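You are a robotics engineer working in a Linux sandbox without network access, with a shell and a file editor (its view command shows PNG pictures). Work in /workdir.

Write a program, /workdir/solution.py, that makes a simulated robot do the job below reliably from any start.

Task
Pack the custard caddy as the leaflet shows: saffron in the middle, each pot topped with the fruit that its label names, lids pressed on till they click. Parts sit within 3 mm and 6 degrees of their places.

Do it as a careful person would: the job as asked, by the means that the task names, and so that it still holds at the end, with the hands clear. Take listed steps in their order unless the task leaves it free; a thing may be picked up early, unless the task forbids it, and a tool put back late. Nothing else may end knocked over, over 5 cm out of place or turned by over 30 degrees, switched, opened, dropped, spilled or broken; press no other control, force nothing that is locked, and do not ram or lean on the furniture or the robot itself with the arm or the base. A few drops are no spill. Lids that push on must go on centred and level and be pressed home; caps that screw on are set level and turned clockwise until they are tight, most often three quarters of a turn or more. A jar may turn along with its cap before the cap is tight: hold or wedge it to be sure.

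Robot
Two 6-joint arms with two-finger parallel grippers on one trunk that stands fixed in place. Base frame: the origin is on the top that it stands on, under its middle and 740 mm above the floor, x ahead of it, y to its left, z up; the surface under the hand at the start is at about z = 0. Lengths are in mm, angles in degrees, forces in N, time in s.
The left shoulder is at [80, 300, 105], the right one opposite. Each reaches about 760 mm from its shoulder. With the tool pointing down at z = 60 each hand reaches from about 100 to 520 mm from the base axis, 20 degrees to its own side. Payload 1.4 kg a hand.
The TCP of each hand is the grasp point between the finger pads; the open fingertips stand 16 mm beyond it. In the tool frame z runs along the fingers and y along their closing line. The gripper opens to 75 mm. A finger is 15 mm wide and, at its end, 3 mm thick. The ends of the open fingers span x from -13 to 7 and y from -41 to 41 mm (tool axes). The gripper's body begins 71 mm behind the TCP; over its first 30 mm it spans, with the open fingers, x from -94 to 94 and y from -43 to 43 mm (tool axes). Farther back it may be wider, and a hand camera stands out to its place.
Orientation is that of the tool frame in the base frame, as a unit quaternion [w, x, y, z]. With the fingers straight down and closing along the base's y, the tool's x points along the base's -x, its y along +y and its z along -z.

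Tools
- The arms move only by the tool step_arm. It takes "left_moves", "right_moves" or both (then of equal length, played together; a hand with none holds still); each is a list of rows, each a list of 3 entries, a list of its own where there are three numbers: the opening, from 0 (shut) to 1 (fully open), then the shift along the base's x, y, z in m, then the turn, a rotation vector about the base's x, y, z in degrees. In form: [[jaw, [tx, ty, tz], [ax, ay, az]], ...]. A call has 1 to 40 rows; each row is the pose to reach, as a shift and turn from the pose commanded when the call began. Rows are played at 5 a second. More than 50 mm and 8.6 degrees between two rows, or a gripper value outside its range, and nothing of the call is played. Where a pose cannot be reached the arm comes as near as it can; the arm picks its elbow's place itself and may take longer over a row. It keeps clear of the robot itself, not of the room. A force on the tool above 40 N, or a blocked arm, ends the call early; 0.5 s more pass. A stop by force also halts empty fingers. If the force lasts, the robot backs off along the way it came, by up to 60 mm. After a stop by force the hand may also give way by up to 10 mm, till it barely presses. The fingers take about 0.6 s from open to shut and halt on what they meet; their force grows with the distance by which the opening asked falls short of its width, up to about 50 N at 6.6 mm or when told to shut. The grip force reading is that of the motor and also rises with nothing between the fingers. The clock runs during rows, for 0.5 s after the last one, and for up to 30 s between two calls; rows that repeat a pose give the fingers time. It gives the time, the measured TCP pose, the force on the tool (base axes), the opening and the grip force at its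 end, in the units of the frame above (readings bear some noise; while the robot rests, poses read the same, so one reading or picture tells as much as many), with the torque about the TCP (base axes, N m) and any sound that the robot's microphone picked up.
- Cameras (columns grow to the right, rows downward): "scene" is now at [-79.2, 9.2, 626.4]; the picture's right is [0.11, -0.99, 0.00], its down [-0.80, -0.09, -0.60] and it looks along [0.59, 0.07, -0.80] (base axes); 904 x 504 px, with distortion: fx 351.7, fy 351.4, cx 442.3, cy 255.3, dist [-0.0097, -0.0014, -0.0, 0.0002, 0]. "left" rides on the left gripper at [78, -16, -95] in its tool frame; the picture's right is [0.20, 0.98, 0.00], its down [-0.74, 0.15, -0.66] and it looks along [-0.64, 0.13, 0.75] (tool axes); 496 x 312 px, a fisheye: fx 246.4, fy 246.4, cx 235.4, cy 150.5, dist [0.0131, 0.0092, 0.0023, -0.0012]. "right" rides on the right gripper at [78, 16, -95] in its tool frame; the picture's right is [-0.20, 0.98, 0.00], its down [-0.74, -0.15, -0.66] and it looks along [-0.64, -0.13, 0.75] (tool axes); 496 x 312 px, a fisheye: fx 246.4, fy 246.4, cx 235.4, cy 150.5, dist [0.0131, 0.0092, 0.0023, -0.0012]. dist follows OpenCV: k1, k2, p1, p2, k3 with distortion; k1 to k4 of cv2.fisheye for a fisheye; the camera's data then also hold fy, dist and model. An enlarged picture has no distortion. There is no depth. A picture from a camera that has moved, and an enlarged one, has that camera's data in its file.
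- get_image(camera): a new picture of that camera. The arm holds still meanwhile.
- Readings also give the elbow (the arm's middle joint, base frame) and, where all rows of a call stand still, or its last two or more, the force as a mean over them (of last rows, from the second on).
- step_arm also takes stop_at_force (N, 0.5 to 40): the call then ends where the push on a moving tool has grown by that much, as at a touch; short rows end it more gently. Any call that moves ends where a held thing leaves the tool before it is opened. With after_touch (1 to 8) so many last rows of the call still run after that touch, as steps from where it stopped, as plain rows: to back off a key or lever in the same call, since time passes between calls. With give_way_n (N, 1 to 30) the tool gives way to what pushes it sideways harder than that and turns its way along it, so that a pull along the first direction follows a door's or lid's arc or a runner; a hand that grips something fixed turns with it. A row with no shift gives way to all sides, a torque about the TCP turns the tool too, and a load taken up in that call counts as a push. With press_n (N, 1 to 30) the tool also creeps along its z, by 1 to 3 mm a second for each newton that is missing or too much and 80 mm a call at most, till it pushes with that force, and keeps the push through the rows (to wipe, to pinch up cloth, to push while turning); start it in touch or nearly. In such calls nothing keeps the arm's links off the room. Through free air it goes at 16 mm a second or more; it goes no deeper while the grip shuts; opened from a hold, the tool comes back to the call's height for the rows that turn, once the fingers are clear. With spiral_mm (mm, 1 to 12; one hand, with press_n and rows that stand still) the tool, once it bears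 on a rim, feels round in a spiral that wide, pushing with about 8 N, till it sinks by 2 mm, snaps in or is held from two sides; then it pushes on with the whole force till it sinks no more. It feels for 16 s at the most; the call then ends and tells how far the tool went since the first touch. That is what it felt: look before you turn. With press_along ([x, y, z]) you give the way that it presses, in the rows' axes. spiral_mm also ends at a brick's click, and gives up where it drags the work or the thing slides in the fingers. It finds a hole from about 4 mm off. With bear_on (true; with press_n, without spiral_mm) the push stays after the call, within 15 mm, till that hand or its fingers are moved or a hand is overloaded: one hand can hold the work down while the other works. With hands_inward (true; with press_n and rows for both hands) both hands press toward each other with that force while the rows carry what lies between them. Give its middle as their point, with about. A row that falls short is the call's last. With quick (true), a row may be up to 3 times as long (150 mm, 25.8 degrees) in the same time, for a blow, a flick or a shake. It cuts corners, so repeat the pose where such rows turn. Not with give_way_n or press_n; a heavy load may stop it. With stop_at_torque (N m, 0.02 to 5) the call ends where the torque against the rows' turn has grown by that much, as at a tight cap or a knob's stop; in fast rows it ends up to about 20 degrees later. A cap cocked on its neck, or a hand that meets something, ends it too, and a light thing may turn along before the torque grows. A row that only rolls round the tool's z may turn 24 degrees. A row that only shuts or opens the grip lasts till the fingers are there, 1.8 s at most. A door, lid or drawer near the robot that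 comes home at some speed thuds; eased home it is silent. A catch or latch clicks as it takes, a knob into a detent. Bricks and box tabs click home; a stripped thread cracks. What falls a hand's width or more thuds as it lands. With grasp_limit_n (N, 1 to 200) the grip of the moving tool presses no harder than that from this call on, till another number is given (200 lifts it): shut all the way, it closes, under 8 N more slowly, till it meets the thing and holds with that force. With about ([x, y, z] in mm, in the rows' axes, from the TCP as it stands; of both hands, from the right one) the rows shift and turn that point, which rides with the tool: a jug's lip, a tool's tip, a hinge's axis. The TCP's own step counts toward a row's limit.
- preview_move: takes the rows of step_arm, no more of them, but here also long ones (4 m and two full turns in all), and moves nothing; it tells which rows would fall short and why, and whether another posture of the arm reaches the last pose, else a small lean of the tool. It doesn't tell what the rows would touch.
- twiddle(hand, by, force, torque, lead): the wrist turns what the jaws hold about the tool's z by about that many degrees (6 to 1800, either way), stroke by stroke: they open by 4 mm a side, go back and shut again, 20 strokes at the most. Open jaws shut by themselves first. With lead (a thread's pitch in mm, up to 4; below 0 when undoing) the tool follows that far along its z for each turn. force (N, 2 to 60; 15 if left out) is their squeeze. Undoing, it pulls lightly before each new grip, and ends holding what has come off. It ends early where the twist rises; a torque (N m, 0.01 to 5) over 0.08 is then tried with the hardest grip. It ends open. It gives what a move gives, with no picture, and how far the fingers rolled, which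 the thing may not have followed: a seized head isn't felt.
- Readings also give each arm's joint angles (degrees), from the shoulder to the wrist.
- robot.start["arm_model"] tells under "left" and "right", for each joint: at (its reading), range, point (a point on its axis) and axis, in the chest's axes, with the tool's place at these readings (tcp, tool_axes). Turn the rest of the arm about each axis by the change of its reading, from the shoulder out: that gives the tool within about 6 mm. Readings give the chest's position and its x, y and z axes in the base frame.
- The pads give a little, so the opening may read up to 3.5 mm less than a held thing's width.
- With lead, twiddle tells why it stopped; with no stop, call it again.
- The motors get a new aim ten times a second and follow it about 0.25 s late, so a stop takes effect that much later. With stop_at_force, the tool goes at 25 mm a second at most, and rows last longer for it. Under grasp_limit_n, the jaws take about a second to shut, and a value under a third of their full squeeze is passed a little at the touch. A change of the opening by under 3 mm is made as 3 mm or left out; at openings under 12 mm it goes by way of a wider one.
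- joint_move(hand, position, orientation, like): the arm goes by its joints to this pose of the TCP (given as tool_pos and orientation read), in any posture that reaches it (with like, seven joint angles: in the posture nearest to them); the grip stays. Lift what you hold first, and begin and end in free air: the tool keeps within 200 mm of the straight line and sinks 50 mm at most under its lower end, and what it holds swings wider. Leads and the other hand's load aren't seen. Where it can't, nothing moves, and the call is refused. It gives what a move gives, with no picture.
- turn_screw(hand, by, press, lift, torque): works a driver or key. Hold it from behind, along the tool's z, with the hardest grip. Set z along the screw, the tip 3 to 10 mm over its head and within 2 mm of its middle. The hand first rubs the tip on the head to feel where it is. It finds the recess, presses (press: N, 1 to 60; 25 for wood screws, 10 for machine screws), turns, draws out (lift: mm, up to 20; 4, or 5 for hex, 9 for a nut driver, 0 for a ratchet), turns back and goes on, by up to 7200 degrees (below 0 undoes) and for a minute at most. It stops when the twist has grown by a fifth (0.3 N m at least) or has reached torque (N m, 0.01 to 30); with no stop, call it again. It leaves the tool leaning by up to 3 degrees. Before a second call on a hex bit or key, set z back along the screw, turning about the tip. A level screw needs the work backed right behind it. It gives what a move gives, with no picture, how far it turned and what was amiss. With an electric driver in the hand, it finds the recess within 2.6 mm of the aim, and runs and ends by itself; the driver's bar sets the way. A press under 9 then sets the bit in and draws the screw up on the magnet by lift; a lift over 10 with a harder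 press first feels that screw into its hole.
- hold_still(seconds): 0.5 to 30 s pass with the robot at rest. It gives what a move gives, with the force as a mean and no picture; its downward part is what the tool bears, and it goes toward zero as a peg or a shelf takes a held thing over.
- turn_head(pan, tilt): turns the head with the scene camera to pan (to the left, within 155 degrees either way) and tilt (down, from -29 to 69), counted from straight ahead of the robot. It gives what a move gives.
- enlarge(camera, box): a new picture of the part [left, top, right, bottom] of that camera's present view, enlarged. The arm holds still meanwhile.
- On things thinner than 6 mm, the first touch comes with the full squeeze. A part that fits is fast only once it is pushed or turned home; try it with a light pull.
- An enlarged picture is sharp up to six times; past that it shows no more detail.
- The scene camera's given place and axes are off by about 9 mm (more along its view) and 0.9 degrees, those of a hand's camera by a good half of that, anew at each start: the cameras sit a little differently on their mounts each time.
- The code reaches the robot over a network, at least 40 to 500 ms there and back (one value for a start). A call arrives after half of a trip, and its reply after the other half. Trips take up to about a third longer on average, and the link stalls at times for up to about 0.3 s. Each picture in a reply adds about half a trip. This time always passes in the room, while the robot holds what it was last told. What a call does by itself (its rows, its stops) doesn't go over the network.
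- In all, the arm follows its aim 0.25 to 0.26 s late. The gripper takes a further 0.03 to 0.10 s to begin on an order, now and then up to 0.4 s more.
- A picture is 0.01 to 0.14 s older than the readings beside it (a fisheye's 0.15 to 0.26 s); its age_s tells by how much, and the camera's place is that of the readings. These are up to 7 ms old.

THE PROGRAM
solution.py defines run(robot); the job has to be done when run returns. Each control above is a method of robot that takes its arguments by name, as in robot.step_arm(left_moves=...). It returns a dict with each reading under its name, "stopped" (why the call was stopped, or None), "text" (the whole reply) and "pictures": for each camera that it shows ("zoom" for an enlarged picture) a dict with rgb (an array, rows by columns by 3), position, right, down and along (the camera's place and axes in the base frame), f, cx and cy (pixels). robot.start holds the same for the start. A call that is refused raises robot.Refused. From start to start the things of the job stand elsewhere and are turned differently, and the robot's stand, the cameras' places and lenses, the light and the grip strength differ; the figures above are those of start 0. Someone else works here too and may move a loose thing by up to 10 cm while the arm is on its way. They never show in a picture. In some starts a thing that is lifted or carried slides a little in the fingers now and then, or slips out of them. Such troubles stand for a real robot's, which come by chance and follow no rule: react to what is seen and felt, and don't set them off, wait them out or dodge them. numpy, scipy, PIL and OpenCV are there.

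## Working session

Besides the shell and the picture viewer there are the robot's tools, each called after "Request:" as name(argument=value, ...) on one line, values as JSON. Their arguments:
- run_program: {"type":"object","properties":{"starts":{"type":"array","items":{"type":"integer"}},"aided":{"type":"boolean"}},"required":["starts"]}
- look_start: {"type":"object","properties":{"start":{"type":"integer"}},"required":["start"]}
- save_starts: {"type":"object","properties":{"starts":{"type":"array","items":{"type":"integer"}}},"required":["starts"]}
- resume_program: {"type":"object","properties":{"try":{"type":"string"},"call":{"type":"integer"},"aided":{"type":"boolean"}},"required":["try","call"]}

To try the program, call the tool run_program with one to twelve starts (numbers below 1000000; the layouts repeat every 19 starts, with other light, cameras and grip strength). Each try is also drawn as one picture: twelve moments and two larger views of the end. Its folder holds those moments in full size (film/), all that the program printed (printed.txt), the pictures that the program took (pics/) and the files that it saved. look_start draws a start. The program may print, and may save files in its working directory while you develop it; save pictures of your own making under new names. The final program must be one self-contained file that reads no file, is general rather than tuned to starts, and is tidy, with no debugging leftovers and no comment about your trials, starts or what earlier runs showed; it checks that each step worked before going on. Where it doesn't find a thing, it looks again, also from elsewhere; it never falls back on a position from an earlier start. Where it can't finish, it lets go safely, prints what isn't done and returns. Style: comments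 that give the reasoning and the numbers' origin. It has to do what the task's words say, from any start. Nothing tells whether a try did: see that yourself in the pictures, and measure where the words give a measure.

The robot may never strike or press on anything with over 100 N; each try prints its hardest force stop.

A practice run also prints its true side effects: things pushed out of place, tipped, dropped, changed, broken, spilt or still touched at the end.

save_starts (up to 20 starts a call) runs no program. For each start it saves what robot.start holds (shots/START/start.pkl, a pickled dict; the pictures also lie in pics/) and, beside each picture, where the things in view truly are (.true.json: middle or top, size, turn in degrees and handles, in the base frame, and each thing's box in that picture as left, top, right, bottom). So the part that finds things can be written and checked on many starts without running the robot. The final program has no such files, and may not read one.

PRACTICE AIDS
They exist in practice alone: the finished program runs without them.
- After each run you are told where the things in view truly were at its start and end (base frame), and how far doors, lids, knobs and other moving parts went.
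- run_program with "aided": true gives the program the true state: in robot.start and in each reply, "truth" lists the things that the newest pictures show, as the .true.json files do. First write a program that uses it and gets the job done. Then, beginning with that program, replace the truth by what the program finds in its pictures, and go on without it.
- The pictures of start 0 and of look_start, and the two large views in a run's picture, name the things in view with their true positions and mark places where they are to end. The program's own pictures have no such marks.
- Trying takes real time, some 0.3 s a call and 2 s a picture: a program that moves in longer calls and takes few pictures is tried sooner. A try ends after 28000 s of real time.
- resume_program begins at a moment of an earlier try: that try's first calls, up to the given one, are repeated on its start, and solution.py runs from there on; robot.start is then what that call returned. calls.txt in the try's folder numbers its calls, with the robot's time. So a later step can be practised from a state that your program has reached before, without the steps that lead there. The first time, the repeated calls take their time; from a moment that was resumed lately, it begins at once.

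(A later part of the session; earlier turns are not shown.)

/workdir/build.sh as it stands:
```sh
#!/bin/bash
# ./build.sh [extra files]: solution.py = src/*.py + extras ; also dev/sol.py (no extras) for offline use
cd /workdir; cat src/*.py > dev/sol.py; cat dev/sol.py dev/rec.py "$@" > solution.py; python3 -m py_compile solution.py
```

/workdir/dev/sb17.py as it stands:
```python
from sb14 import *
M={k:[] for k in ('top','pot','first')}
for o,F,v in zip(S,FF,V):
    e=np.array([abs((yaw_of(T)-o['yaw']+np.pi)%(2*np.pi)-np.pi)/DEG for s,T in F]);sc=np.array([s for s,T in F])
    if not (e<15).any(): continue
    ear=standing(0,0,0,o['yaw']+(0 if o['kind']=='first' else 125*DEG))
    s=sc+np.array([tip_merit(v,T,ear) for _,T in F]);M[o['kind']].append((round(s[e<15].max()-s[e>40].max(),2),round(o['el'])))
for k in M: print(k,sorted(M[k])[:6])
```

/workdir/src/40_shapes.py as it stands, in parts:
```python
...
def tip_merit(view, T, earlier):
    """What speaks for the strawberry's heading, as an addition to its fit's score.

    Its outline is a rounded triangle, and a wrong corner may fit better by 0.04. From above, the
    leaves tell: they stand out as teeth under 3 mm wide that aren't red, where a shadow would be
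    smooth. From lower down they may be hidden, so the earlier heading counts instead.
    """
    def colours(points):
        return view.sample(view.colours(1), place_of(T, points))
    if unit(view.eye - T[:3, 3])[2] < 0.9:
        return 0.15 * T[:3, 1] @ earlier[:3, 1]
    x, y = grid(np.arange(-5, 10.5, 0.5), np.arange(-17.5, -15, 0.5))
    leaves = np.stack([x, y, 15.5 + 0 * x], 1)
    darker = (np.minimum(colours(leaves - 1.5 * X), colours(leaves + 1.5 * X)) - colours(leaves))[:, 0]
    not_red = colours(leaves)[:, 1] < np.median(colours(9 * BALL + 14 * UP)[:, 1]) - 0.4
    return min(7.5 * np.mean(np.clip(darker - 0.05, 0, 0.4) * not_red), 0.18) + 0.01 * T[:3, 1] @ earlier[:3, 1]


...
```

```bash
cd /workdir; sed -i 's/if unit(view.eye - T\[:3, 3\])\[2\] < 0.9:/if unit(view.eye - T[:3, 3])[2] < 0.85:/' src/40_shapes.py; ./build.sh dev/trace.py; (cd dev; python3 sb17.py)
```

```text
top [(np.float64(0.14), 71), (np.float64(0.16), 76), (np.float64(0.17), 69), (np.float64(0.19), 71), (np.float64(0.19), 74), (np.float64(0.2), 84)]
pot [(np.float64(0.1), 62), (np.float64(0.12), 72), (np.float64(0.12), 83), (np.float64(0.13), 84), (np.float64(0.14), 71), (np.float64(0.14), 71)]
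first [(np.float64(0.2), 52), (np.float64(0.21), 52), (np.float64(0.21), 53), (np.float64(0.23), 52), (np.float64(0.23), 53), (np.float64(0.23), 53)]
```

Request:
run_program(starts=[340,341,342,343,344,345,346,347,348,349,350,351], aided=true)

```text
start 340: the program ran to its end; ended at 957 s after 510 calls; force stops 0; side effects: none; picture: runs/070_start340/film.png
truly, at the start (base frame, mm): custard caddy middle [317.0, 0.0, 15.0], turned -90.0 degrees; saffron tin middle [214.0, 129.0, 25.0], turned 175.0 degrees; custard pot middle [483.0, 284.0, 27.0], turned -61.0 degrees; custard pot middle [268.0, 271.0, 37.0], turned 90.0 degrees; custard pot middle [355.0, 416.0, 34.0], turned 64.0 degrees; custard pot middle [361.0, 320.0, 37.0], turned 13.0 degrees; ripe strawberry middle [164.0, -107.0, 14.0], turned 43.0 degrees; seedless grape middle [221.0, -129.0, 11.0], turned -79.0 degrees; apple piece middle [171.0, -162.0, 11.0], turned 165.0 degrees; banana slice middle [265.0, 400.0, 18.0], turned -91.0 degrees; dome lid middle [268.0, -271.0, 32.0], turned 90.0 degrees; dome lid middle [285.0, -399.0, 32.0], turned -61.0 degrees; dome lid middle [368.0, -271.0, 32.0], turned 90.0 degrees; dome lid middle [371.0, -160.0, 32.0], turned -90.0 degrees; pot board middle [318.0, 275.0, 5.0], turned -90.0 degrees; lid board middle [318.0, -275.0, 5.0], turned -90.0 degrees
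truly, at the end (base frame, mm): custard caddy middle [318.0, 0.0, 15.0], turned -90.0 degrees; saffron tin middle [320.0, -1.0, 31.0], turned -121.0 degrees; custard pot middle [369.0, 50.0, 38.0], turned -161.0 degrees; custard pot middle [269.0, -50.0, 38.0], turned -180.0 degrees; custard pot middle [270.0, 50.0, 38.0], turned -80.0 degrees; custard pot middle [370.0, -49.0, 38.0], turned -52.0 degrees; ripe strawberry middle [270.0, 50.0, 69.0], turned -95.0 degrees; seedless grape middle [269.0, -50.0, 66.0], turned -75.0 degrees; apple piece middle [371.0, 51.0, 66.0], turned -90.0 degrees; banana slice middle [370.0, -51.0, 63.0], turned -71.0 degrees; dome lid middle [269.0, -50.0, 79.0], turned 100.0 degrees; dome lid middle [370.0, -49.0, 79.0], turned -81.0 degrees; dome lid middle [270.0, 51.0, 80.0], turned 170.0 degrees; dome lid middle [369.0, 50.0, 79.0], turned -144.0 degrees; pot board middle [318.0, 275.0, 5.0], turned -90.0 degrees; lid board middle [318.0, -275.0, 5.0], turned -90.0 degrees
Starting afresh: the lid isn't where it was.
The caddy is packed.
calls 510 real 960 cpu 132

start 341: the program ran to its end; ended at 1641 s after 794 calls; force stops 0; side effects: fc banana broken; picture: runs/070_start341/film.png
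truly, at the start (base frame, mm): custard caddy middle [349.0, 67.0, 15.0], turned 180.0 degrees; saffron tin middle [398.0, 233.0, 30.0], turned -90.0 degrees; custard pot middle [384.0, 471.0, 33.0], turned 86.0 degrees; custard pot middle [258.0, 311.0, 37.0], turned 45.0 degrees; custard pot middle [268.0, 501.0, 27.0], turned 80.0 degrees; custard pot middle [368.0, 321.0, 37.0], turned 90.0 degrees; ripe strawberry middle [147.0, -161.0, 14.0], turned -19.0 degrees; seedless grape middle [207.0, -81.0, 21.0], turned 168.0 degrees; apple piece middle [201.0, -140.0, 21.0], turned 101.0 degrees; dome lid middle [264.0, -221.0, 32.0], turned -8.0 degrees; dome lid middle [234.0, -308.0, 32.0], turned -55.0 degrees; dome lid middle [366.0, -201.0, 32.0], turned 89.0 degrees; dome lid middle [350.0, -102.0, 32.0], turned -131.0 degrees; pot board middle [318.0, 325.0, 5.0], turned -90.0 degrees; lemon wedge middle [318.0, 233.0, 20.0], turned 175.0 degrees; lid board middle [315.0, -204.0, 5.0], turned -91.0 degrees
truly, at the end (base frame, mm): custard caddy middle [349.0, 67.0, 15.0], turned 180.0 degrees; saffron tin middle [349.0, 64.0, 31.0], turned -141.0 degrees; custard pot middle [299.0, 114.0, 38.0], turned -25.0 degrees; custard pot middle [300.0, 14.0, 38.0], turned -180.0 degrees; custard pot middle [399.0, 114.0, 38.0], turned -156.0 degrees; custard pot middle [399.0, 14.0, 38.0], turned 79.0 degrees; ripe strawberry middle [401.0, 115.0, 69.0], turned -180.0 degrees; seedless grape middle [299.0, 115.0, 66.0], turned 174.0 degrees; apple piece middle [399.0, 15.0, 66.0], turned -179.0 degrees; banana slice middle [308.0, 9.0, 63.0], turned -4.0 degrees; dome lid middle [264.0, -221.0, 32.0], turned -8.0 degrees; dome lid middle [234.0, -308.0,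 32.0], turned -55.0 degrees; dome lid middle [366.0, -201.0, 32.0], turned 89.0 degrees; dome lid middle [350.0, -102.0, 32.0], turned -131.0 degrees; pot board middle [318.0, 325.0, 5.0], turned -90.0 degrees; lemon wedge middle [318.0, 232.0, 20.0], turned 175.0 degrees
Starting afresh: the apple slipped in the fingers.
Starting afresh: the apple slipped in the fingers.
Starting afresh: the banana slipped in the fingers.
Starting afresh: the banana isn't where it was.
Starting afresh: the fingers missed the banana.
Starting afresh: the fingers missed the banana.
Starting afresh: the banana isn't where it was.
Starting afresh: the banana isn't where it was.
Starting afresh: the fingers missed the banana.
Not done: the banana at the banana well, the lid at the apple well, the lid at the banana well, the lid at the strawberry well, the lid at the grape well.
calls 794 real 1735 cpu 539

start 342: the program ran to its end; ended at 1035 s after 599 calls; force stops 0; side effects: none; picture: runs/070_start342/film.png
truly, at the start (base frame, mm): custard caddy middle [363.0, 12.0, 15.0], turned -98.0 degrees; saffron tin middle [507.0, 365.0, 24.0], turned 95.0 degrees; custard pot middle [252.0, 399.0, 37.0], turned -126.0 degrees; custard pot middle [318.0, 271.0, 37.0], turned 90.0 degrees; custard pot middle [428.0, 454.0, 27.0], turned 8.0 degrees; custard pot middle [418.0, 271.0, 37.0], turned 90.0 degrees; ripe strawberry middle [203.0, -130.0, 14.0], turned 112.0 degrees; seedless grape middle [500.0, -259.0, 11.0], turned -29.0 degrees; apple piece middle [344.0, -179.0, 21.0], turned 54.0 degrees; banana slice middle [239.0, 218.0, 14.0], turned 165.0 degrees; dome lid middle [345.0, -267.0, 32.0], turned -3.0 degrees; dome lid middle [298.0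, -455.0, 22.0], turned 41.0 degrees; dome lid middle [418.0, -261.0, 32.0], turned 89.0 degrees; dome lid middle [420.0, -441.0, 22.0], turned 89.0 degrees; pot board middle [368.0, 275.0, 5.0], turned -90.0 degrees; lid board middle [368.0, -264.0, 5.0], turned -91.0 degrees
truly, at the end (base frame, mm): custard caddy middle [363.0, 12.0, 15.0], turned -98.0 degrees; saffron tin middle [365.0, 11.0, 31.0], turned 52.0 degrees; custard pot middle [309.0, -30.0, 38.0], turned 0.0 degrees; custard pot middle [421.0, 54.0, 38.0], turned -154.0 degrees; custard pot middle [323.0, 69.0, 38.0], turned 104.0 degrees; custard pot middle [407.0, -45.0, 38.0], turned 91.0 degrees; ripe strawberry middle [324.0, 67.0, 69.0], turned -96.0 degrees; seedless grape middle [307.0, -30.0, 66.0], turned 33.0 degrees; apple piece middle [422.0, 54.0, 66.0], turned -99.0 degrees; banana slice middle [408.0, -44.0, 63.0], turned -136.0 degrees; dome lid middle [323.0, 69.0, 79.0], turned 3.0 degrees; dome lid middle [407.0, -45.0, 79.0], turned 32.0 degrees; dome lid middle [421.0, 54.0, 79.0], turned 149.0 degrees; dome lid middle [309.0, -30.0, 79.0], turned 105.0 degrees; pot board middle [368.0, 275.0, 5.0], turned -90.0 degrees; lid board middle [368.0, -264.0, 5.0], turned -91.0 degrees
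Starting afresh: something is in the fingers' way at the grape.
Starting afresh: something is in the fingers' way at the grape.
The caddy is packed.
calls 599 real 1078 cpu 171

start 343: the program ran to its end; ended at 824 s after 477 calls; force stops 0; side effects: none; picture: runs/070_start343/film.png
truly, at the start (base frame, mm): custard caddy middle [317.0, -100.0, 15.0], turned -90.0 degrees; saffron tin middle [234.0, 286.0, 30.0], turned -171.0 degrees; custard pot middle [177.0, 111.0, 32.0], turned 10.0 degrees; custard pot middle [289.0, 169.0, 37.0], turned 169.0 degrees; custard pot middle [160.0, 211.0, 27.0], turned 101.0 degrees; custard pot middle [368.0, 171.0, 37.0], turned 90.0 degrees; ripe strawberry middle [147.0, -181.0, 14.0], turned 153.0 degrees; seedless grape middle [161.0, -249.0, 11.0], turned 36.0 degrees; apple piece middle [238.0, -302.0, 21.0], turned -143.0 degrees; banana slice middle [235.0, 34.0, 13.0], turned 9.0 degrees; dome lid middle [262.0, -424.0, 32.0], turned 98.0 degrees; dome lid middle [297.0, -576.0, 27.0], turned 19.0 degrees; dome lid middle [373.0, -417.0, 32.0], turned 87.0 degrees; dome lid middle [390.0, -500.0, 32.0], turned -113.0 degrees; pot board middle [318.0, 175.0, 5.0], turned -90.0 degrees; lid board middle [323.0, -419.0, 5.0], turned -93.0 degrees
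truly, at the end (base frame, mm): custard caddy middle [313.0, -156.0, 15.0], turned -83.0 degrees; saffron tin middle [314.0, -157.0, 31.0], turned 96.0 degrees; custard pot middle [371.0, -199.0, 38.0], turned -58.0 degrees; custard pot middle [272.0, -212.0, 38.0], turned -179.0 degrees; custard pot middle [259.0, -113.0, 38.0], turned -77.0 degrees; custard pot middle [358.0, -100.0, 38.0], turned 18.0 degrees; ripe strawberry middle [258.0, -111.0, 69.0], turned -85.0 degrees; seedless grape middle [272.0, -212.0, 66.0], turned -158.0 degrees; apple piece middle [359.0, -100.0, 66.0], turned -83.0 degrees; banana slice middle [372.0, -198.0, 63.0], turned 55.0 degrees; dome lid middle [371.0, -199.0, 79.0], turned 68.0 degrees; dome lid middle [359.0, -100.0, 80.0], turned 152.0 degrees; dome lid middle [259.0, -113.0, 80.0], turned 125.0 degrees; dome lid middle [272.0, -213.0, 80.0], turned -135.0 degrees; lid board middle [323.0, -419.0, 5.0], turned -93.0 degrees; pot board middle [318.0, 175.0, 5.0], turned -90.0 degrees
Starting afresh: the caddy isn't where it was.
The caddy is packed.
calls 477 real 862 cpu 106

start 344: the program ran to its end; ended at 925 s after 533 calls; force stops 0; side effects: none; picture: runs/070_start344/film.png
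truly, at the start (base frame, mm): custard caddy middle [335.0, -17.0, 15.0], turned -89.0 degrees; saffron tin middle [232.0, 136.0, 24.0], turned 38.0 degrees; custard pot middle [339.0, 425.0, 32.0], turned 64.0 degrees; custard pot middle [318.0, 271.0, 37.0], turned 90.0 degrees; custard pot middle [254.0, 436.0, 27.0], turned 91.0 degrees; custard pot middle [400.0, 321.0, 37.0], turned -125.0 degrees; ripe strawberry middle [194.0, -152.0, 14.0], turned -59.0 degrees; seedless grape middle [212.0, -403.0, 11.0], turned -156.0 degrees; apple piece middle [464.0, -339.0, 21.0], turned -144.0 degrees; banana slice middle [229.0, 224.0, 8.0], turned -175.0 degrees; dome lid middle [318.0, -271.0, 32.0], turned 90.0 degrees; dome lid middle [225.0, -254.0, 27.0], turned -10.0 degrees; dome lid middle [395.0, -299.0, 32.0], turned -176.0 degrees; dome lid middle [322.0, -445.0, 22.0], turned 74.0 degrees; pot board middle [368.0, 275.0, 5.0], turned -90.0 degrees; lid board middle [368.0, -275.0, 5.0], turned -90.0 degrees
truly, at the end (base frame, mm): custard caddy middle [335.0, -17.0, 15.0], turned -89.0 degrees; saffron tin middle [337.0, -16.0, 31.0], turned 157.0 degrees; custard pot middle [287.0, 32.0, 38.0], turned -59.0 degrees; custard pot middle [288.0, -67.0, 38.0], turned 76.0 degrees; custard pot middle [387.0, 35.0, 38.0], turned 88.0 degrees; custard pot middle [387.0, -66.0, 38.0], turned 172.0 degrees; ripe strawberry middle [288.0, 32.0, 69.0], turned -90.0 degrees; seedless grape middle [289.0, -66.0, 66.0], turned 33.0 degrees; apple piece middle [386.0, 35.0, 66.0], turned -89.0 degrees; banana slice middle [388.0, -66.0, 63.0], turned 125.0 degrees; dome lid middle [288.0, -67.0, 79.0], turned 77.0 degrees; dome lid middle [387.0, -66.0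, 79.0], turned -83.0 degrees; dome lid middle [387.0, 35.0, 79.0], turned 155.0 degrees; dome lid middle [287.0, 32.0, 79.0], turned -151.0 degrees; lid board middle [368.0, -275.0, 5.0], turned -90.0 degrees; pot board middle [368.0, 275.0, 5.0], turned -90.0 degrees
Starting afresh: the right arm was stopped: something is in its way.
The caddy is packed.
calls 533 real 960 cpu 119

start 345: the program ran to its end; ended at 1084 s after 569 calls; force stops 0; side effects: none; picture: runs/070_start345/film.png
truly, at the start (base frame, mm): custard caddy middle [363.0, 14.0, 15.0], turned -91.0 degrees; saffron tin middle [390.0, 449.0, 20.0], turned 40.0 degrees; custard pot middle [433.0, 356.0, 37.0], turned -167.0 degrees; custard pot middle [324.0, 273.0, 37.0], turned 91.0 degrees; custard pot middle [222.0, 379.0, 31.0], turned 118.0 degrees; custard pot middle [424.0, 274.0, 37.0], turned 91.0 degrees; ripe strawberry middle [225.0, -103.0, 14.0], turned 10.0 degrees; seedless grape middle [342.0, -161.0, 21.0], turned 149.0 degrees; apple piece middle [254.0, -193.0, 21.0], turned -147.0 degrees; banana slice middle [476.0, 206.0, 18.0], turned 97.0 degrees; dome lid middle [312.0, -320.0, 32.0], turned -16.0 degrees; dome lid middle [314.0, -423.0, 29.0], turned -79.0 degrees; dome lid middle [409.0, -331.0, 32.0], turned 77.0 degrees; dome lid middle [498.0, -275.0, 27.0], turned 10.0 degrees; lid board middle [355.0, -283.0, 5.0], turned -90.0 degrees; pot board middle [374.0, 277.0, 5.0], turned -89.0 degrees
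truly, at the end (base frame, mm): custard caddy middle [363.0, 14.0, 15.0], turned -91.0 degrees; saffron tin middle [365.0, 14.0, 31.0], turned -54.0 degrees; custard pot middle [314.0, -36.0, 38.0], turned 69.0 degrees; custard pot middle [416.0, 64.0, 38.0], turned -149.0 degrees; custard pot middle [315.0, 64.0, 38.0], turned -6.0 degrees; custard pot middle [414.0, -37.0, 38.0], turned 106.0 degrees; ripe strawberry middle [316.0, 63.0, 69.0], turned -91.0 degrees; seedless grape middle [316.0, -35.0, 66.0], turned -30.0 degrees; apple piece middle [417.0, 65.0, 66.0], turned -89.0 degrees; banana slice middle [415.0, -36.0, 63.0], turned 167.0 degrees; dome lid middle [414.0, -37.0, 80.0], turned -41.0 degrees; dome lid middle [315.0, 64.0, 80.0], turned 71.0 degrees; dome lid middle [314.0, -36.0, 79.0], turned 102.0 degrees; dome lid middle [416.0, 64.0, 79.0], turned 53.0 degrees; lid board middle [355.0, -283.0, 5.0], turned -90.0 degrees; pot board middle [374.0, 277.0, 5.0], turned -89.0 degrees
Starting afresh: the banana can't be put there from this grip.
Starting afresh: the banana can't be put there from this grip.
The caddy is packed.
calls 569 real 1021 cpu 137

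start 346: the program ran to its end; ended at 841 s after 502 calls; force stops 0; side effects: none; picture: runs/070_start346/film.png
truly, at the start (base frame, mm): custard caddy middle [362.0, -56.0, 15.0], turned -93.0 degrees; saffron tin middle [372.0, 399.0, 20.0], turned 7.0 degrees; custard pot middle [252.0, 318.0, 37.0], turned 38.0 degrees; custard pot middle [318.0, 221.0, 37.0], turned 90.0 degrees; custard pot middle [447.0, 324.0, 37.0], turned 102.0 degrees; custard pot middle [409.0, 197.0, 37.0], turned -148.0 degrees; ripe strawberry middle [188.0, -218.0, 14.0], turned 104.0 degrees; seedless grape middle [479.0, -416.0, 21.0], turned 100.0 degrees; apple piece middle [445.0, -478.0, 11.0], turned -21.0 degrees; banana slice middle [468.0, 76.0, 14.0], turned 175.0 degrees; dome lid middle [314.0, -361.0, 32.0], turned 70.0 degrees; dome lid middle [327.0, -477.0, 22.0], turned 154.0 degrees; dome lid middle [423.0, -311.0, 32.0], turned 90.0 degrees; dome lid middle [377.0, -216.0, 32.0], turned 169.0 degrees; lid board middle [373.0, -315.0, 5.0], turned -90.0 degrees; pot board middle [368.0, 225.0, 5.0], turned -90.0 degrees
truly, at the end (base frame, mm): custard caddy middle [362.0, -56.0, 15.0], turned -93.0 degrees; saffron tin middle [365.0, -57.0, 31.0], turned -76.0 degrees; custard pot middle [316.0, -4.0, 38.0], turned 139.0 degrees; custard pot middle [312.0, -103.0, 38.0], turned 77.0 degrees; custard pot middle [411.0, -109.0, 38.0], turned 99.0 degrees; custard pot middle [417.0, -10.0, 38.0], turned -131.0 degrees; ripe strawberry middle [316.0, -5.0, 69.0], turned -91.0 degrees; seedless grape middle [312.0, -104.0, 66.0], turned 97.0 degrees; apple piece middle [417.0, -9.0, 66.0], turned -94.0 degrees; banana slice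 middle [412.0, -109.0, 63.0], turned 96.0 degrees; dome lid middle [411.0, -109.0, 79.0], turned 62.0 degrees; dome lid middle [312.0, -103.0, 79.0], turned 136.0 degrees; dome lid middle [316.0, -4.0, 79.0], turned 112.0 degrees; dome lid middle [417.0, -9.0, 80.0], turned -104.0 degrees; lid board middle [373.0, -315.0, 5.0], turned -90.0 degrees; pot board middle [368.0, 225.0, 5.0], turned -90.0 degrees
The caddy is packed.
calls 502 real 897 cpu 105

start 347: the program ran to its end; ended at 1026 s after 552 calls; force stops 0; side effects: none; picture: runs/070_start347/film.png
truly, at the start (base frame, mm): custard caddy middle [325.0, -50.0, 15.0], turned 1.0 degrees; saffron tin middle [216.0, 181.0, 20.0], turned -86.0 degrees; custard pot middle [362.0, 351.0, 37.0], turned -8.0 degrees; custard pot middle [318.0, 221.0, 37.0], turned 90.0 degrees; custard pot middle [511.0, 275.0, 32.0], turned 11.0 degrees; custard pot middle [418.0, 221.0, 37.0], turned 90.0 degrees; ripe strawberry middle [283.0, -241.0, 24.0], turned 88.0 degrees; seedless grape middle [463.0, -196.0, 11.0], turned 17.0 degrees; apple piece middle [200.0, -253.0, 11.0], turned 83.0 degrees; banana slice middle [253.0, 296.0, 18.0], turned -17.0 degrees; dome lid middle [322.0, -338.0, 32.0], turned -166.0 degrees; dome lid middle [240.0, -471.0, 27.0], turned -130.0 degrees; dome lid middle [410.0, -331.0, 32.0], turned 88.0 degrees; dome lid middle [453.0, -436.0, 32.0], turned 27.0 degrees; lid board middle [360.0, -334.0, 5.0], turned -92.0 degrees; pot board middle [368.0, 225.0, 5.0], turned -90.0 degrees
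truly, at the end (base frame, mm): custard caddy middle [325.0, -50.0, 15.0], turned 1.0 degrees; saffron tin middle [324.0, -47.0, 31.0], turned -145.0 degrees; custard pot middle [374.0, 3.0, 38.0], turned -3.0 degrees; custard pot middle [375.0, -98.0, 38.0], turned 101.0 degrees; custard pot middle [274.0, 2.0, 38.0], turned -18.0 degrees; custard pot middle [275.0, -98.0, 38.0], turned 75.0 degrees; ripe strawberry middle [275.0, -99.0, 69.0], turned 1.0 degrees; seedless grape middle [375.0, -97.0, 66.0], turned 2.0 degrees; apple piece middle [275.0, 1.0, 66.0], turned 0.0 degrees; banana slice middle [375.0, 3.0, 63.0], turned -31.0 degrees; dome lid middle [375.0, -98.0, 79.0], turned 180.0 degrees; dome lid middle [374.0, 3.0, 79.0], turned 36.0 degrees; dome lid middle [274.0, 1.0, 80.0], turned 114.0 degrees; dome lid middle [275.0, -98.0, 79.0], turned 28.0 degrees; lid board middle [360.0, -334.0, 5.0], turned -92.0 degrees; pot board middle [368.0, 225.0, 5.0], turned -90.0 degrees
Starting afresh: something is in the fingers' way at the grape.
The caddy is packed.
calls 552 real 1036 cpu 141

start 348: the program ran to its end; ended at 1035 s after 519 calls; force stops 0; side effects: none; picture: runs/070_start348/film.png
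truly, at the start (base frame, mm): custard caddy middle [364.0, 85.0, 15.0], turned -84.0 degrees; saffron tin middle [454.0, -62.0, 30.0], turned -4.0 degrees; custard pot middle [289.0, 553.0, 27.0], turned 175.0 degrees; custard pot middle [318.0, 387.0, 37.0], turned -10.0 degrees; custard pot middle [394.0, 554.0, 27.0], turned 20.0 degrees; custard pot middle [422.0, 413.0, 37.0], turned -113.0 degrees; ripe strawberry middle [199.0, -100.0, 14.0], turned -5.0 degrees; seedless grape middle [373.0, 226.0, 11.0], turned -179.0 degrees; apple piece middle [498.0, -217.0, 18.0], turned 18.0 degrees; banana slice middle [231.0, 454.0, 14.0], turned -94.0 degrees; dome lid middle [337.0, -214.0, 32.0], turned -105.0 degrees; dome lid middle [351.0, -362.0, 22.0], turned 58.0 degrees; dome lid middle [418.0, -171.0, 32.0], turned 90.0 degrees; dome lid middle [491.0, -310.0, 27.0], turned -68.0 degrees; lemon wedge middle [368.0, 283.0, 20.0], turned 175.0 degrees; pot board middle [368.0, 375.0, 5.0], turned -90.0 degrees
truly, at the end (base frame, mm): custard caddy middle [364.0, 85.0, 15.0], turned -84.0 degrees; saffron tin middle [366.0, 86.0, 31.0], turned -8.0 degrees; custard pot middle [411.0, 141.0, 38.0], turned 175.0 degrees; custard pot middle [421.0, 40.0, 38.0], turned -60.0 degrees; custard pot middle [312.0, 131.0, 38.0], turned -10.0 degrees; custard pot middle [321.0, 31.0, 38.0], turned -138.0 degrees; ripe strawberry middle [312.0, 130.0, 69.0], turned -85.0 degrees; seedless grape middle [323.0, 30.0, 66.0], turned 49.0 degrees; apple piece middle [413.0, 142.0, 66.0], turned -84.0 degrees; banana slice middle [422.0, 41.0, 63.0], turned -135.0 degrees; dome lid middle [421.0, 40.0, 79.0], turned -126.0 degrees; dome lid middle [321.0, 31.0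, 79.0], turned 62.0 degrees; dome lid middle [312.0, 131.0, 79.0], turned 91.0 degrees; dome lid middle [411.0, 141.0, 79.0], turned 34.0 degrees; pot board middle [368.0, 375.0, 5.0], turned -90.0 degrees; lemon wedge middle [368.0, 283.0, 20.0], turned 175.0 degrees
The caddy is packed.
calls 519 real 1012 cpu 143

start 349: the program ran to its end; ended at 796 s after 463 calls; force stops 0; side effects: none; picture: runs/070_start349/film.png
truly, at the start (base frame, mm): custard caddy middle [317.0, 50.0, 15.0], turned -90.0 degrees; saffron tin middle [211.0, 299.0, 30.0], turned 140.0 degrees; custard pot middle [362.0, 453.0, 37.0], turned -159.0 degrees; custard pot middle [280.0, 331.0, 37.0], turned 90.0 degrees; custard pot middle [471.0, 351.0, 32.0], turned -100.0 degrees; custard pot middle [372.0, 362.0, 37.0], turned 7.0 degrees; ripe strawberry middle [140.0, -117.0, 14.0], turned -11.0 degrees; seedless grape middle [279.0, -403.0, 11.0], turned -22.0 degrees; apple piece middle [367.0, -116.0, 21.0], turned -113.0 degrees; banana slice middle [169.0, 134.0, 8.0], turned -58.0 degrees; dome lid middle [267.0, -269.0, 32.0], turned 90.0 degrees; dome lid middle [362.0, -370.0, 27.0], turned 149.0 degrees; dome lid middle [367.0, -211.0, 32.0], turned 87.0 degrees; dome lid middle [467.0, -281.0, 22.0], turned -19.0 degrees; lemon wedge middle [329.0, 242.0, 20.0], turned 175.0 degrees; pot board middle [330.0, 335.0, 5.0], turned -90.0 degrees
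truly, at the end (base frame, mm): custard caddy middle [318.0, 50.0, 15.0], turned -90.0 degrees; saffron tin middle [320.0, 50.0, 31.0], turned 59.0 degrees; custard pot middle [269.0, 0.0, 38.0], turned -34.0 degrees; custard pot middle [370.0, 101.0, 38.0], turned 0.0 degrees; custard pot middle [269.0, 100.0, 38.0], turned -134.0 degrees; custard pot middle [370.0, 0.0, 38.0], turned 8.0 degrees; ripe strawberry middle [270.0, 100.0, 69.0], turned -92.0 degrees; seedless grape middle [269.0, 0.0, 66.0], turned 54.0 degrees; apple piece middle [370.0, 100.0, 66.0], turned -88.0 degrees; banana slice middle [370.0, 0.0, 63.0], turned 16.0 degrees; dome lid middle [370.0, 0.0, 80.0], turned 77.0 degrees; dome lid middle [370.0, 101.0, 80.0], turned -71.0 degrees; dome lid middle [270.0, 101.0, 80.0], turned 103.0 degrees; dome lid middle [269.0, 0.0, 79.0], turned 11.0 degrees; pot board middle [330.0, 335.0, 5.0], turned -90.0 degrees; lemon wedge middle [329.0, 242.0, 20.0], turned 175.0 degrees
The caddy is packed.
calls 463 real 802 cpu 82

start 350: the program ran to its end; ended at 702 s after 460 calls; force stops 0; side effects: none; picture: runs/070_start350/film.png
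truly, at the start (base frame, mm): custard caddy middle [363.0, -29.0, 15.0], turned 1.0 degrees; saffron tin middle [509.0, 297.0, 20.0], turned -161.0 degrees; custard pot middle [447.0, 157.0, 37.0], turned 18.0 degrees; custard pot middle [318.0, 254.0, 37.0], turned 87.0 degrees; custard pot middle [286.0, 382.0, 37.0], turned -11.0 degrees; custard pot middle [418.0, 249.0, 37.0], turned 87.0 degrees; ripe strawberry middle [288.0, -235.0, 24.0], turned 90.0 degrees; seedless grape middle [500.0, -413.0, 11.0], turned 84.0 degrees; apple piece middle [413.0, -386.0, 21.0], turned -88.0 degrees; banana slice middle [234.0, 219.0, 13.0], turned -95.0 degrees; dome lid middle [318.0, -321.0, 32.0], turned 90.0 degrees; dome lid middle [287.0, -420.0, 32.0], turned 175.0 degrees; dome lid middle [395.0, -315.0, 32.0], turned 7.0 degrees; dome lid middle [202.0, -189.0, 22.0], turned -160.0 degrees; pot board middle [368.0, 256.0, 5.0], turned -93.0 degrees; lid board middle [368.0, -325.0, 5.0], turned -90.0 degrees
truly, at the end (base frame, mm): custard caddy middle [363.0, -29.0, 15.0], turned 1.0 degrees; saffron tin middle [362.0, -27.0, 31.0], turned 150.0 degrees; custard pot middle [412.0, 24.0, 38.0], turned 28.0 degrees; custard pot middle [313.0, -77.0, 38.0], turned 77.0 degrees; custard pot middle [312.0, 23.0, 38.0], turned -20.0 degrees; custard pot middle [413.0, -76.0, 38.0], turned 87.0 degrees; ripe strawberry middle [314.0, -78.0, 69.0], turned -1.0 degrees; seedless grape middle [413.0, -76.0, 66.0], turned 121.0 degrees; apple piece middle [312.0, 23.0, 66.0], turned 1.0 degrees; banana slice middle [411.0, 25.0, 63.0], turned -15.0 degrees; dome lid middle [312.0, 23.0, 79.0], turned 109.0 degrees; dome lid middle [412.0, 24.0, 79.0], turned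 -145.0 degrees; dome lid middle [413.0, -76.0, 79.0], turned -9.0 degrees; dome lid middle [313.0, -77.0, 79.0], turned -129.0 degrees; lid board middle [368.0, -325.0, 5.0], turned -90.0 degrees; pot board middle [368.0, 256.0, 5.0], turned -93.0 degrees
The caddy is packed.
calls 460 real 768 cpu 80

start 351: the program ran to its end; ended at 809 s after 473 calls; force stops 0; side effects: none; picture: runs/070_start351/film.png
truly, at the start (base frame, mm): custard caddy middle [339.0, 13.0, 15.0], turned -90.0 degrees; saffron tin middle [512.0, 404.0, 24.0], turned 45.0 degrees; custard pot middle [299.0, 411.0, 37.0], turned -40.0 degrees; custard pot middle [316.0, 276.0, 37.0], turned 83.0 degrees; custard pot middle [220.0, 318.0, 27.0], turned -143.0 degrees; custard pot middle [415.0, 264.0, 37.0], turned 83.0 degrees; ripe strawberry middle [288.0, -185.0, 24.0], turned 90.0 degrees; seedless grape middle [520.0, -265.0, 11.0], turned -58.0 degrees; apple piece middle [238.0, -250.0, 17.0], turned 59.0 degrees; banana slice middle [288.0, -133.0, 13.0], turned 29.0 degrees; dome lid middle [318.0, -271.0, 32.0], turned 90.0 degrees; dome lid middle [369.0, -451.0, 22.0], turned -117.0 degrees; dome lid middle [424.0, -232.0, 32.0], turned -3.0 degrees; dome lid middle [468.0, -384.0, 32.0], turned -151.0 degrees; pot board middle [366.0, 274.0, 5.0], turned -97.0 degrees; lid board middle [368.0, -275.0, 5.0], turned -90.0 degrees
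truly, at the end (base frame, mm): custard caddy middle [339.0, 13.0, 15.0], turned -90.0 degrees; saffron tin middle [342.0, 12.0, 31.0], turned -27.0 degrees; custard pot middle [391.0, 63.0, 38.0], turned -44.0 degrees; custard pot middle [391.0, -37.0, 38.0], turned 89.0 degrees; custard pot middle [291.0, 63.0, 38.0], turned 89.0 degrees; custard pot middle [291.0, -37.0, 38.0], turned 59.0 degrees; ripe strawberry middle [291.0, 63.0, 69.0], turned -90.0 degrees; seedless grape middle [291.0, -37.0, 66.0], turned 25.0 degrees; apple piece middle [392.0, 63.0, 66.0], turned -89.0 degrees; banana slice middle [393.0, -38.0, 63.0], turned -20.0 degrees; dome lid middle [291.0, 63.0, 79.0], turned 101.0 degrees; dome lid middle [291.0, -37.0, 79.0], turned -111.0 degrees; dome lid middle [391.0, -37.0, 79.0], turned -27.0 degrees; dome lid middle [391.0, 63.0, 79.0], turned -57.0 degrees; lid board middle [368.0, -275.0, 5.0], turned -90.0 degrees; pot board middle [366.0, 274.0, 5.0], turned -97.0 degrees
The caddy is packed.
calls 473 real 867 cpu 110
```

```bash
cd /workdir; grep -v " caddy \| way " runs/070_start341/trace.txt | awk '$1>195 && $1<520' | cut -c1-210
```

```text
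199 placed pot sc 0.62 sh 0.80 d [-0.4 -0.3 -0. ] [-0.2 -0.2  0. ] tilt 0 (0.62 0.62) TRUE tilt 0 z [11.0, 64.0] local [ 50.  -49.5  38. ] yaw 155 seen [ 50.3 -49.5  37.7] yaw 70
199 plan strawberry strawberry cost 17.0 right final (False, False, 0) lean 0 at [ 137. -166.   15.]
202 inspect strawberry sc 0.73 sh 1.00 d [-0.8  1.  -0.5] [  0.   0. 128.] tilt 0
207 inspect strawberry sc 0.78 sh 1.00 d [0.5 0.2 0.3] [ 0.   0.  -1.4] tilt 0
209 inspect strawberry sc 0.89 sh 1.00 d [-0.5 -0.   0.5] [ 0.   0.  -0.3] tilt 0
215 inspect strawberry sc 0.78 sh 1.00 d [0.5 0.5 0.4] [ 0.   0.  -1.6] tilt 0
215 before grip [-1.2 -0.1 -2.1] [ 0.1  0.  -0.1] F [-1.8, 1.6, 0.3] w 50.1   
216 gripped w 31.3 f 0.7
218 in hand strawberry sc 0.76 sh 0.70 d [-0.4  0.3 -0.1] [-0.  -0.   1.1] tilt 0 (0.76 0.79)
222 in hand strawberry sc 0.78 sh 0.73 d [ 0.5 -0.2 -0.1] [0.  0.  1.8] tilt 0 (0.78 0.78)
225 in hand strawberry sc 0.75 sh 0.71 d [ 0.4 -0.1  0. ] [-0.   0.   2.3] tilt 0 (0.75 0.79)
230 down [ 0.8 -0.1  0. ] [-0.1 -0.2  0.2] F [0.4, 0.2, -1.1] w 31.3 1.0  
233 placed strawberry sc 0.75 sh 0.91 d [ 0.8  0.3 -0. ] [0.  0.  2.1] tilt 0 (0.75 0.75) TRUE tilt 0 z [55.0, 84.0] local [-52.  -50.5  69. ] yaw 0 seen [-50.8 -50.4  69.6] yaw 2
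237 placed strawberry sc 0.88 sh 1.00 d [1.1 0.5 0. ] [ 0.   0.  -2.5] tilt 0 (0.88 0.88) TRUE tilt 0 z [55.0, 84.0] local [-52.  -50.5  69. ] yaw 0 seen [-51.  -50.6  69.7] yaw -0
237 plan grape grape cost 5.9 left final (True, True, 0) lean 15 at [199. -85.  21.]
240 inspect grape sc 0.77 sh 1.00 d [-0.2 -1.7 -0.3] [  -0.    -0.  -171.8] tilt 0
242 inspect grape sc 0.91 sh 1.00 d [1.6 1.8 0.8] [0.  0.  3.3] tilt 0
247 inspect grape sc 0.95 sh 1.00 d [ 0.2 -0.4 -0.2] [0.  0.  0.1] tilt 0
247 before grip [ 0.4  0.1 -2.2] [-0.   0.   0.1] F [-0.4, -0.9, 0.7] w 43.2   
248 gripped w 21.6 f 2.7
250 in hand grape sc 0.94 sh 0.54 d [-0.3  0.3  0. ] [-0.   0.  -0.7] tilt 0 (0.94 0.96)
252 in hand grape sc 0.91 sh 0.54 d [-0.3  0.4 -0. ] [-0. -0. -1.] tilt 1 (0.91 0.92)
255 in hand grape sc 0.92 sh 0.54 d [-0.3  0.4 -0. ] [ 0.  -0.  -0.9] tilt 1 (0.92 0.95)
258 down [-0.   0.8  0.1] [ 0.  -0.1  0.3] F [-0.2, -0.6, -0.1] w 21.6 1.0  
261 placed grape sc 0.83 sh 0.94 d [0.3 1.2 0. ] [0.  0.  4.7] tilt 0 (0.83 0.85) TRUE tilt 0 z [55.0, 77.0] local [ 50.  -50.5  66. ] yaw -6 seen [ 49.7 -51.1  65.9] yaw -175
265 placed grape sc 0.95 sh 1.00 d [-0.4  1.6  0. ] [ 0.   0.  -8.3] tilt 0 (0.95 0.95) TRUE tilt 0 z [55.0, 77.0] local [ 50.  -50.5  66. ] yaw -6 seen [ 50.4 -51.6  65.9] yaw 177
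265 plan apple apple cost 8.2 right final (True, False, 0) lean 22 at [ 191. -144.   22.]
269 inspect apple sc 0.95 sh 1.00 d [ 0.9 -0.1 -1. ] [-0.8 -1.8  0.9] tilt 1
271 inspect apple sc 0.90 sh 1.00 d [ 0.3 -1.1  0. ] [ 0.  -0.2 -0.5] tilt 1
275 inspect apple sc 0.88 sh 1.00 d [-0.2 -0.2  0. ] [0.3 0.1 0.4] tilt 1
275 before grip [-0.1 -0.4 -1.4] [-0.7  0.2 -0.4] F [0.2, 0.1, 0.7] w 55.9   
276 gripped w 35.9 f 2.7
278 in hand apple sc 0.99 sh 0.61 d [0.1 0.  0.1] [-0.2 -0.6  0.4] tilt 1 (0.99 0.99)
281 in hand apple sc 0.97 sh 0.61 d [-0.  -0.   0.2] [ 0.3 -0.2  0.3] tilt 1 (0.97 0.97)
284 in hand apple sc 0.97 sh 0.61 d [-0.  -0.   0.1] [ 0.5 -0.3  0.3] tilt 0 (0.97 0.97)
289 down [ 0.4 -0.   0.7] [ 0.  -0.1  0.1] F [-0.7, -0.5, 0.0] w 35.9 8.5  
292 placed apple sc 0.94 sh 1.00 d [-0.2 -0.8  4.5] [13.7 -7.8  0.5] tilt 16 (0.64 0.94) TRUE tilt 17 z [53.0, 86.0] local [-51.   50.5  70. ] yaw -2 seen [-49.7  50.8  70.4] yaw -0
296 placed apple sc 0.86 sh 1.00 d [-0.1 -0.1  3.4] [16.  -9.  -0.4] tilt 18 (0.46 0.86) TRUE tilt 17 z [53.0, 86.0] local [-51.   50.5  70. ] yaw -2 seen [-49.9  50.   69.3] yaw -2
296 plan apple apple cost 8.1 left final (True, False, 3) lean 22 at [393.   8.  70.]
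300 inspect apple sc 0.94 sh 1.00 d [ 0.4 -2.9  0. ] [-0.4  0.3 -0.8] tilt 18
304 inspect apple sc 0.85 sh 1.00 d [-0.4  3.3  0. ] [-1.6 -0.1  0.7] tilt 16
307 inspect apple sc 0.90 sh 1.00 d [0.4 0.5 0.1] [0.1 0.2 0.1] tilt 16
312 inspect apple sc 0.85 sh 1.00 d [ 0.4 -2.1 -0.2] [-1.2  0.1 -0.8] tilt 15
312 before grip [-1.5  1.5 -1.3] [ 1.  -0.1  0.9] F [0.2, 0.6, 0.5] w 44.9   
313 gripped w 32.4 f 2.7
314 slip apple at [391.   6.  82.]: stopped in row 4 (right hand): the held thing left the tool; the commanded pose is now the measured one
314 TROUBLE the apple slipped in the fingers
315 slip apple at [392.   6. 114.]: None
315 TROUBLE the apple slipped in the fingers
326 survey cad[344,60,14] ban[171,390,8] lem[315,226,20] lid[253,-226,31] lid[341,-109,31] lid[355,-208,31] lid[221,-313,31]
330 search 
330 fallen apple [390.   9.  70.] t3 0.83 0.99 0.78 TRUE off [-2. -1.  4.] t0
339 pinpoint apple [391.   6.  71.] t3 -> t2 value 0.67 TRUE off [-0.  0. -2.] t0
342 placed strawberry sc 0.88 sh 1.00 d [0.9 0.9 0. ] [0.  0.  0.2] tilt 0 (0.88 0.89) TRUE tilt 0 z [55.0, 84.0] local [-52.  -50.5  69. ] yaw 0 seen [-50.8 -51.   69.7] yaw 0
345 placed grape sc 0.98 sh 1.00 d [-0.3  1.5  0. ] [ 0.   0.  -3.7] tilt 0 (0.98 0.98) TRUE tilt 0 z [55.0, 77.0] local [ 50.  -50.5  66. ] yaw -6 seen [ 50.4 -51.5  65.9] yaw -4
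348 placed pot sc 0.65 sh 0.89 d [-0.3  0.7  0.8] [-0.5  0.5  0. ] tilt 1 (0.65 0.65) TRUE tilt 0 z [11.0, 64.0] local [50.  49.5 38. ] yaw -2 seen [50.4 49.3 38.5] yaw -0
351 placed tin sc 0.77 sh 1.00 d [-0.5 -0.2  0.6] [-0.3 -0.3 -0. ] tilt 0 (0.77 0.78) TRUE tilt 0 z [11.0, 50.0] local [ 0.   0.5 31. ] yaw 39 seen [ 0.7  0.2 31. ] yaw 0
351 plan apple apple cost 12.4 left final (True, False, 3) lean 15 at [392.   8.  64.]
354 inspect apple sc 0.80 sh 1.00 d [-0.  -4.3  0.1] [ 1.1 -0.9 -1.2] tilt 2
357 placed apple sc 0.84 sh 1.00 d [-0.1 -0.  -0. ] [ 0.6 -0.   0.8] tilt 1 (0.84 0.84) TRUE tilt 0 z [55.0, 77.0] local [-50.   49.5  66. ] yaw 1 seen [-49.9  50.1  65.9] yaw 1
357 plan banana banana cost 7.9 left final (True, True, 0) lean 8 at [171. 390.   8.]
360 inspect banana sc 0.80 sh 1.00 d [0.  1.7 0.8] [ 0.1 -0.2  0. ] tilt 1
360 seeds [-0.01, -0.01, 1.0]
362 inspect banana sc 0.75 sh 1.00 d [-0.4 -0.8 -0.5] [ 0.4 -0.2  0. ] tilt 1
367 inspect banana sc 0.79 sh 1.00 d [-0.4  0.4  0.6] [0.1 0.2 0. ] tilt 1
367 before grip [-0.2 -1.2 -1.6] [-0.2  0.1  0.3] F [0.1, 0.6, -0.8] w 48.5   
368 gripped w 27.8 f 0.9
370 in hand banana sc 0.84 sh 0.66 d [-0.2 -0.1 -0.2] [-1.  -1.5 -0.1] tilt 3 (0.84 0.84)
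373 in hand banana sc 0.93 sh 0.66 d [-0.   0.1 -0.2] [-1.7 -0.4 -0. ] tilt 1 (0.93 0.91)
376 in hand banana sc 0.89 sh 0.66 d [-0.1  0.1 -0.2] [-1.8 -0.3  0. ] tilt 0 (0.89 0.88)
388 slip banana at [292.   8.  65.]: None
388 TROUBLE the banana slipped in the fingers
405 survey cad[344,60,14] lem[315,226,20] ban[177,16,15] lid[253,-226,31] lid[341,-109,31] lid[355,-208,31] lid[221,-313,31]
411 pinpoint banana [177.  16.  15.] t91 -> t9 value 0.46 TRUE off [-1. -1. -2.] t0
414 placed apple sc 0.75 sh 1.00 d [-0.6  0.8 -0. ] [1.7 0.4 0.5] tilt 2 (0.75 0.79) TRUE tilt 0 z [55.0, 77.0] local [-50.   49.5  66. ] yaw 1 seen [-49.4  49.2  65.9] yaw 0
417 placed strawberry sc 0.88 sh 1.00 d [0.8 0.9 0. ] [0.  0.  0.2] tilt 0 (0.88 0.88) TRUE tilt 0 z [55.0, 84.0] local [-52.  -50.5  69. ] yaw 0 seen [-50.7 -51.   69.7] yaw 0
420 placed grape sc 0.96 sh 1.00 d [-0.5  1.5  0. ] [ 0.   0.  -2.8] tilt 0 (0.96 0.96) TRUE tilt 0 z [55.0, 77.0] local [ 50.  -50.5  66. ] yaw -6 seen [ 50.5 -51.5  65.9] yaw -3
423 placed pot sc 0.61 sh 0.90 d [-0.   0.4  0.8] [-1.1  0.1 -0. ] tilt 1 (0.61 0.64) TRUE tilt 0 z [11.0, 64.0] local [50.  49.5 38. ] yaw -2 seen [50.1 49.5 38.5] yaw -0
426 placed tin sc 0.76 sh 1.00 d [-0.5 -0.3  0.6] [-0.3 -0.2  0. ] tilt 0 (0.76 0.77) TRUE tilt 0 z [11.0, 50.0] local [ 0.   0.5 31. ] yaw 39 seen [ 0.6  0.2 31. ] yaw 0
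426 plan banana banana cost 9.5 left final (True, True, 0) lean 8 at [179.  16.   6.]
430 inspect banana sc 0.46 sh 1.00 d [-1.   1.   1.3] [10.5 12.1  2.8] tilt 22
432 inspect banana sc 0.46 sh 1.00 d [2.3 1.  0.3] [ 1.9 -5.  -2.2] tilt 22
434 inspect banana sc 0.55 sh 1.00 d [-2.3 -0.3  0.8] [-3.8  0.8  0.7] tilt 19
438 inspect banana sc 0.61 sh 1.00 d [ 2.2 -2.6 -0.5] [ 6.2  2.  -0. ] tilt 25
440 inspect banana sc 0.57 sh 1.00 d [-1.  -0.4 -1.8] [ 3.3 -0.  -0.5] tilt 28
442 inspect banana sc 0.64 sh 1.00 d [ 0.4 -0.1 -1.4] [ 3.3 -1.  -1. ] tilt 31
444 inspect banana sc 0.59 sh 1.00 d [ 1.1 -1.  -2.3] [ 3.8 -0.4 -0.6] tilt 35
444 before grip [-0.5  2.1  3.3] [-3.7  0.6  0.6] F [0.7, 1.4, -1.1] w 48.3   
445 gripped w 27.6 f 0.8
447 in hand banana sc 0.59 sh 0.67 d [ 0.5  0.2 -0. ] [-0.2 -0.1 -0. ] tilt 34 (0.59 0.67)
449 in hand banana sc 0.57 sh 0.67 d [ 0.4  0.7 -0.2] [-0.2  0.4 -0. ] tilt 1 (0.57 0.62)
452 in hand banana sc 0.61 sh 0.67 d [ 0.4  0.7 -0.2] [-0.   0.3  0. ] tilt 0 (0.61 0.61)
456 down [ 0.1 -0.4 -0.8] [-0.3 -0.2 -0.1] F [0.3, 0.3, -0.9] w 27.6 5.5  
459 placed banana sc 0.74 sh 1.00 d [-0.  -2.4 -0.4] [2.8 4.9 0. ] tilt 6 (0.53 0.74) TRUE tilt 0 z [55.0, 71.0] local [49.  53.5 63. ] yaw 139 seen [50.  52.4 62.7] yaw -140
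463 placed banana sc 0.42 sh 1.00 d [ 4.6 -7.1 12.5] [-18.5 -17.6   0.8] tilt 26 (0.32 0.42) TRUE tilt 0 z [55.0, 71.0] local [49.  53.5 63. ] yaw 139 seen [45.2 57.  75.7] yaw -139
463 plan banana banana cost 9.0 left final (True, True, 0) lean 15 at [296.   2.  76.]
466 inspect banana sc 0.47 sh 1.00 d [-7.6  5.9 -0.2] [-3.  -7.   1.5] tilt 33
469 inspect banana sc 0.29 sh 1.00 d [-4.4  2.8 -0.7] [ 0.4 -0.   0.2] tilt 33
470 inspect banana sc 0.37 sh 1.00 d [-6.3  3.8 -0.3] [-4.2 -5.1  0.3] tilt 40
470 TROUBLE the banana isn't where it was
481 survey cad[344,60,14] lem[315,226,20] lid[253,-226,31] lid[341,-109,31] lid[355,-208,31] lid[221,-313,31]
485 search 
485 fallen banana [290.   3.  75.] t34 0.57 1.00 0.98 TRUE off [-2. -3. 12.] t0
494 pinpoint banana [291.   1.  76.] t34 -> t17 value 0.47 TRUE off [-3.  1.  2.] t0
497 placed apple sc 0.81 sh 1.00 d [-0.5  0.7 -0. ] [ 1.6 -0.7  0.6] tilt 2 (0.81 0.82) TRUE tilt 0 z [55.0, 77.0] local [-50.   49.5  66. ] yaw 1 seen [-49.5  49.3  65.9] yaw 1
500 placed strawberry sc 0.88 sh 1.00 d [1.  1.1 0. ] [0.  0.  0.4] tilt 0 (0.88 0.88) TRUE tilt 0 z [55.0, 84.0] local [-52.  -50.5  69. ] yaw 0 seen [-50.9 -51.3  69.7] yaw 0
503 placed grape sc 0.98 sh 1.00 d [-0.5  1.5  0. ] [ 0.   0.  -3.7] tilt 0 (0.98 0.98) TRUE tilt 0 z [55.0, 77.0] local [ 50.  -50.5  66. ] yaw -6 seen [ 50.5 -51.5  65.9] yaw -4
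506 placed tin sc 0.79 sh 1.00 d [-0.5 -0.2  0.6] [-0.3 -0.2  0. ] tilt 0 (0.79 0.80) TRUE tilt 0 z [11.0, 50.0] local [ 0.   0.5 31. ] yaw 39 seen [ 0.7  0.1 31. ] yaw 0
506 plan banana banana cost 11.9 left final (True, True, 2) lean 22 at [289.   5.  65.]
509 inspect banana sc 0.47 sh 1.00 d [ 4.3 -0.9 -0.1] [ 3.5 -8.1 -1.4] tilt 16
512 placed banana sc 0.41 sh 1.00 d [ 1.9 -5.6 -0. ] [-0.1  0.2  0. ] tilt 0 (0.41 0.49) TRUE tilt 0 z [55.0, 71.0] local [49.  53.5 63. ] yaw 139 seen [48.  55.6 63.1] yaw -179
515 inspect banana sc 0.54 sh 1.00 d [-0.2  1.4 -0.3] [ 0.2  1.3 -0. ] tilt 2
```

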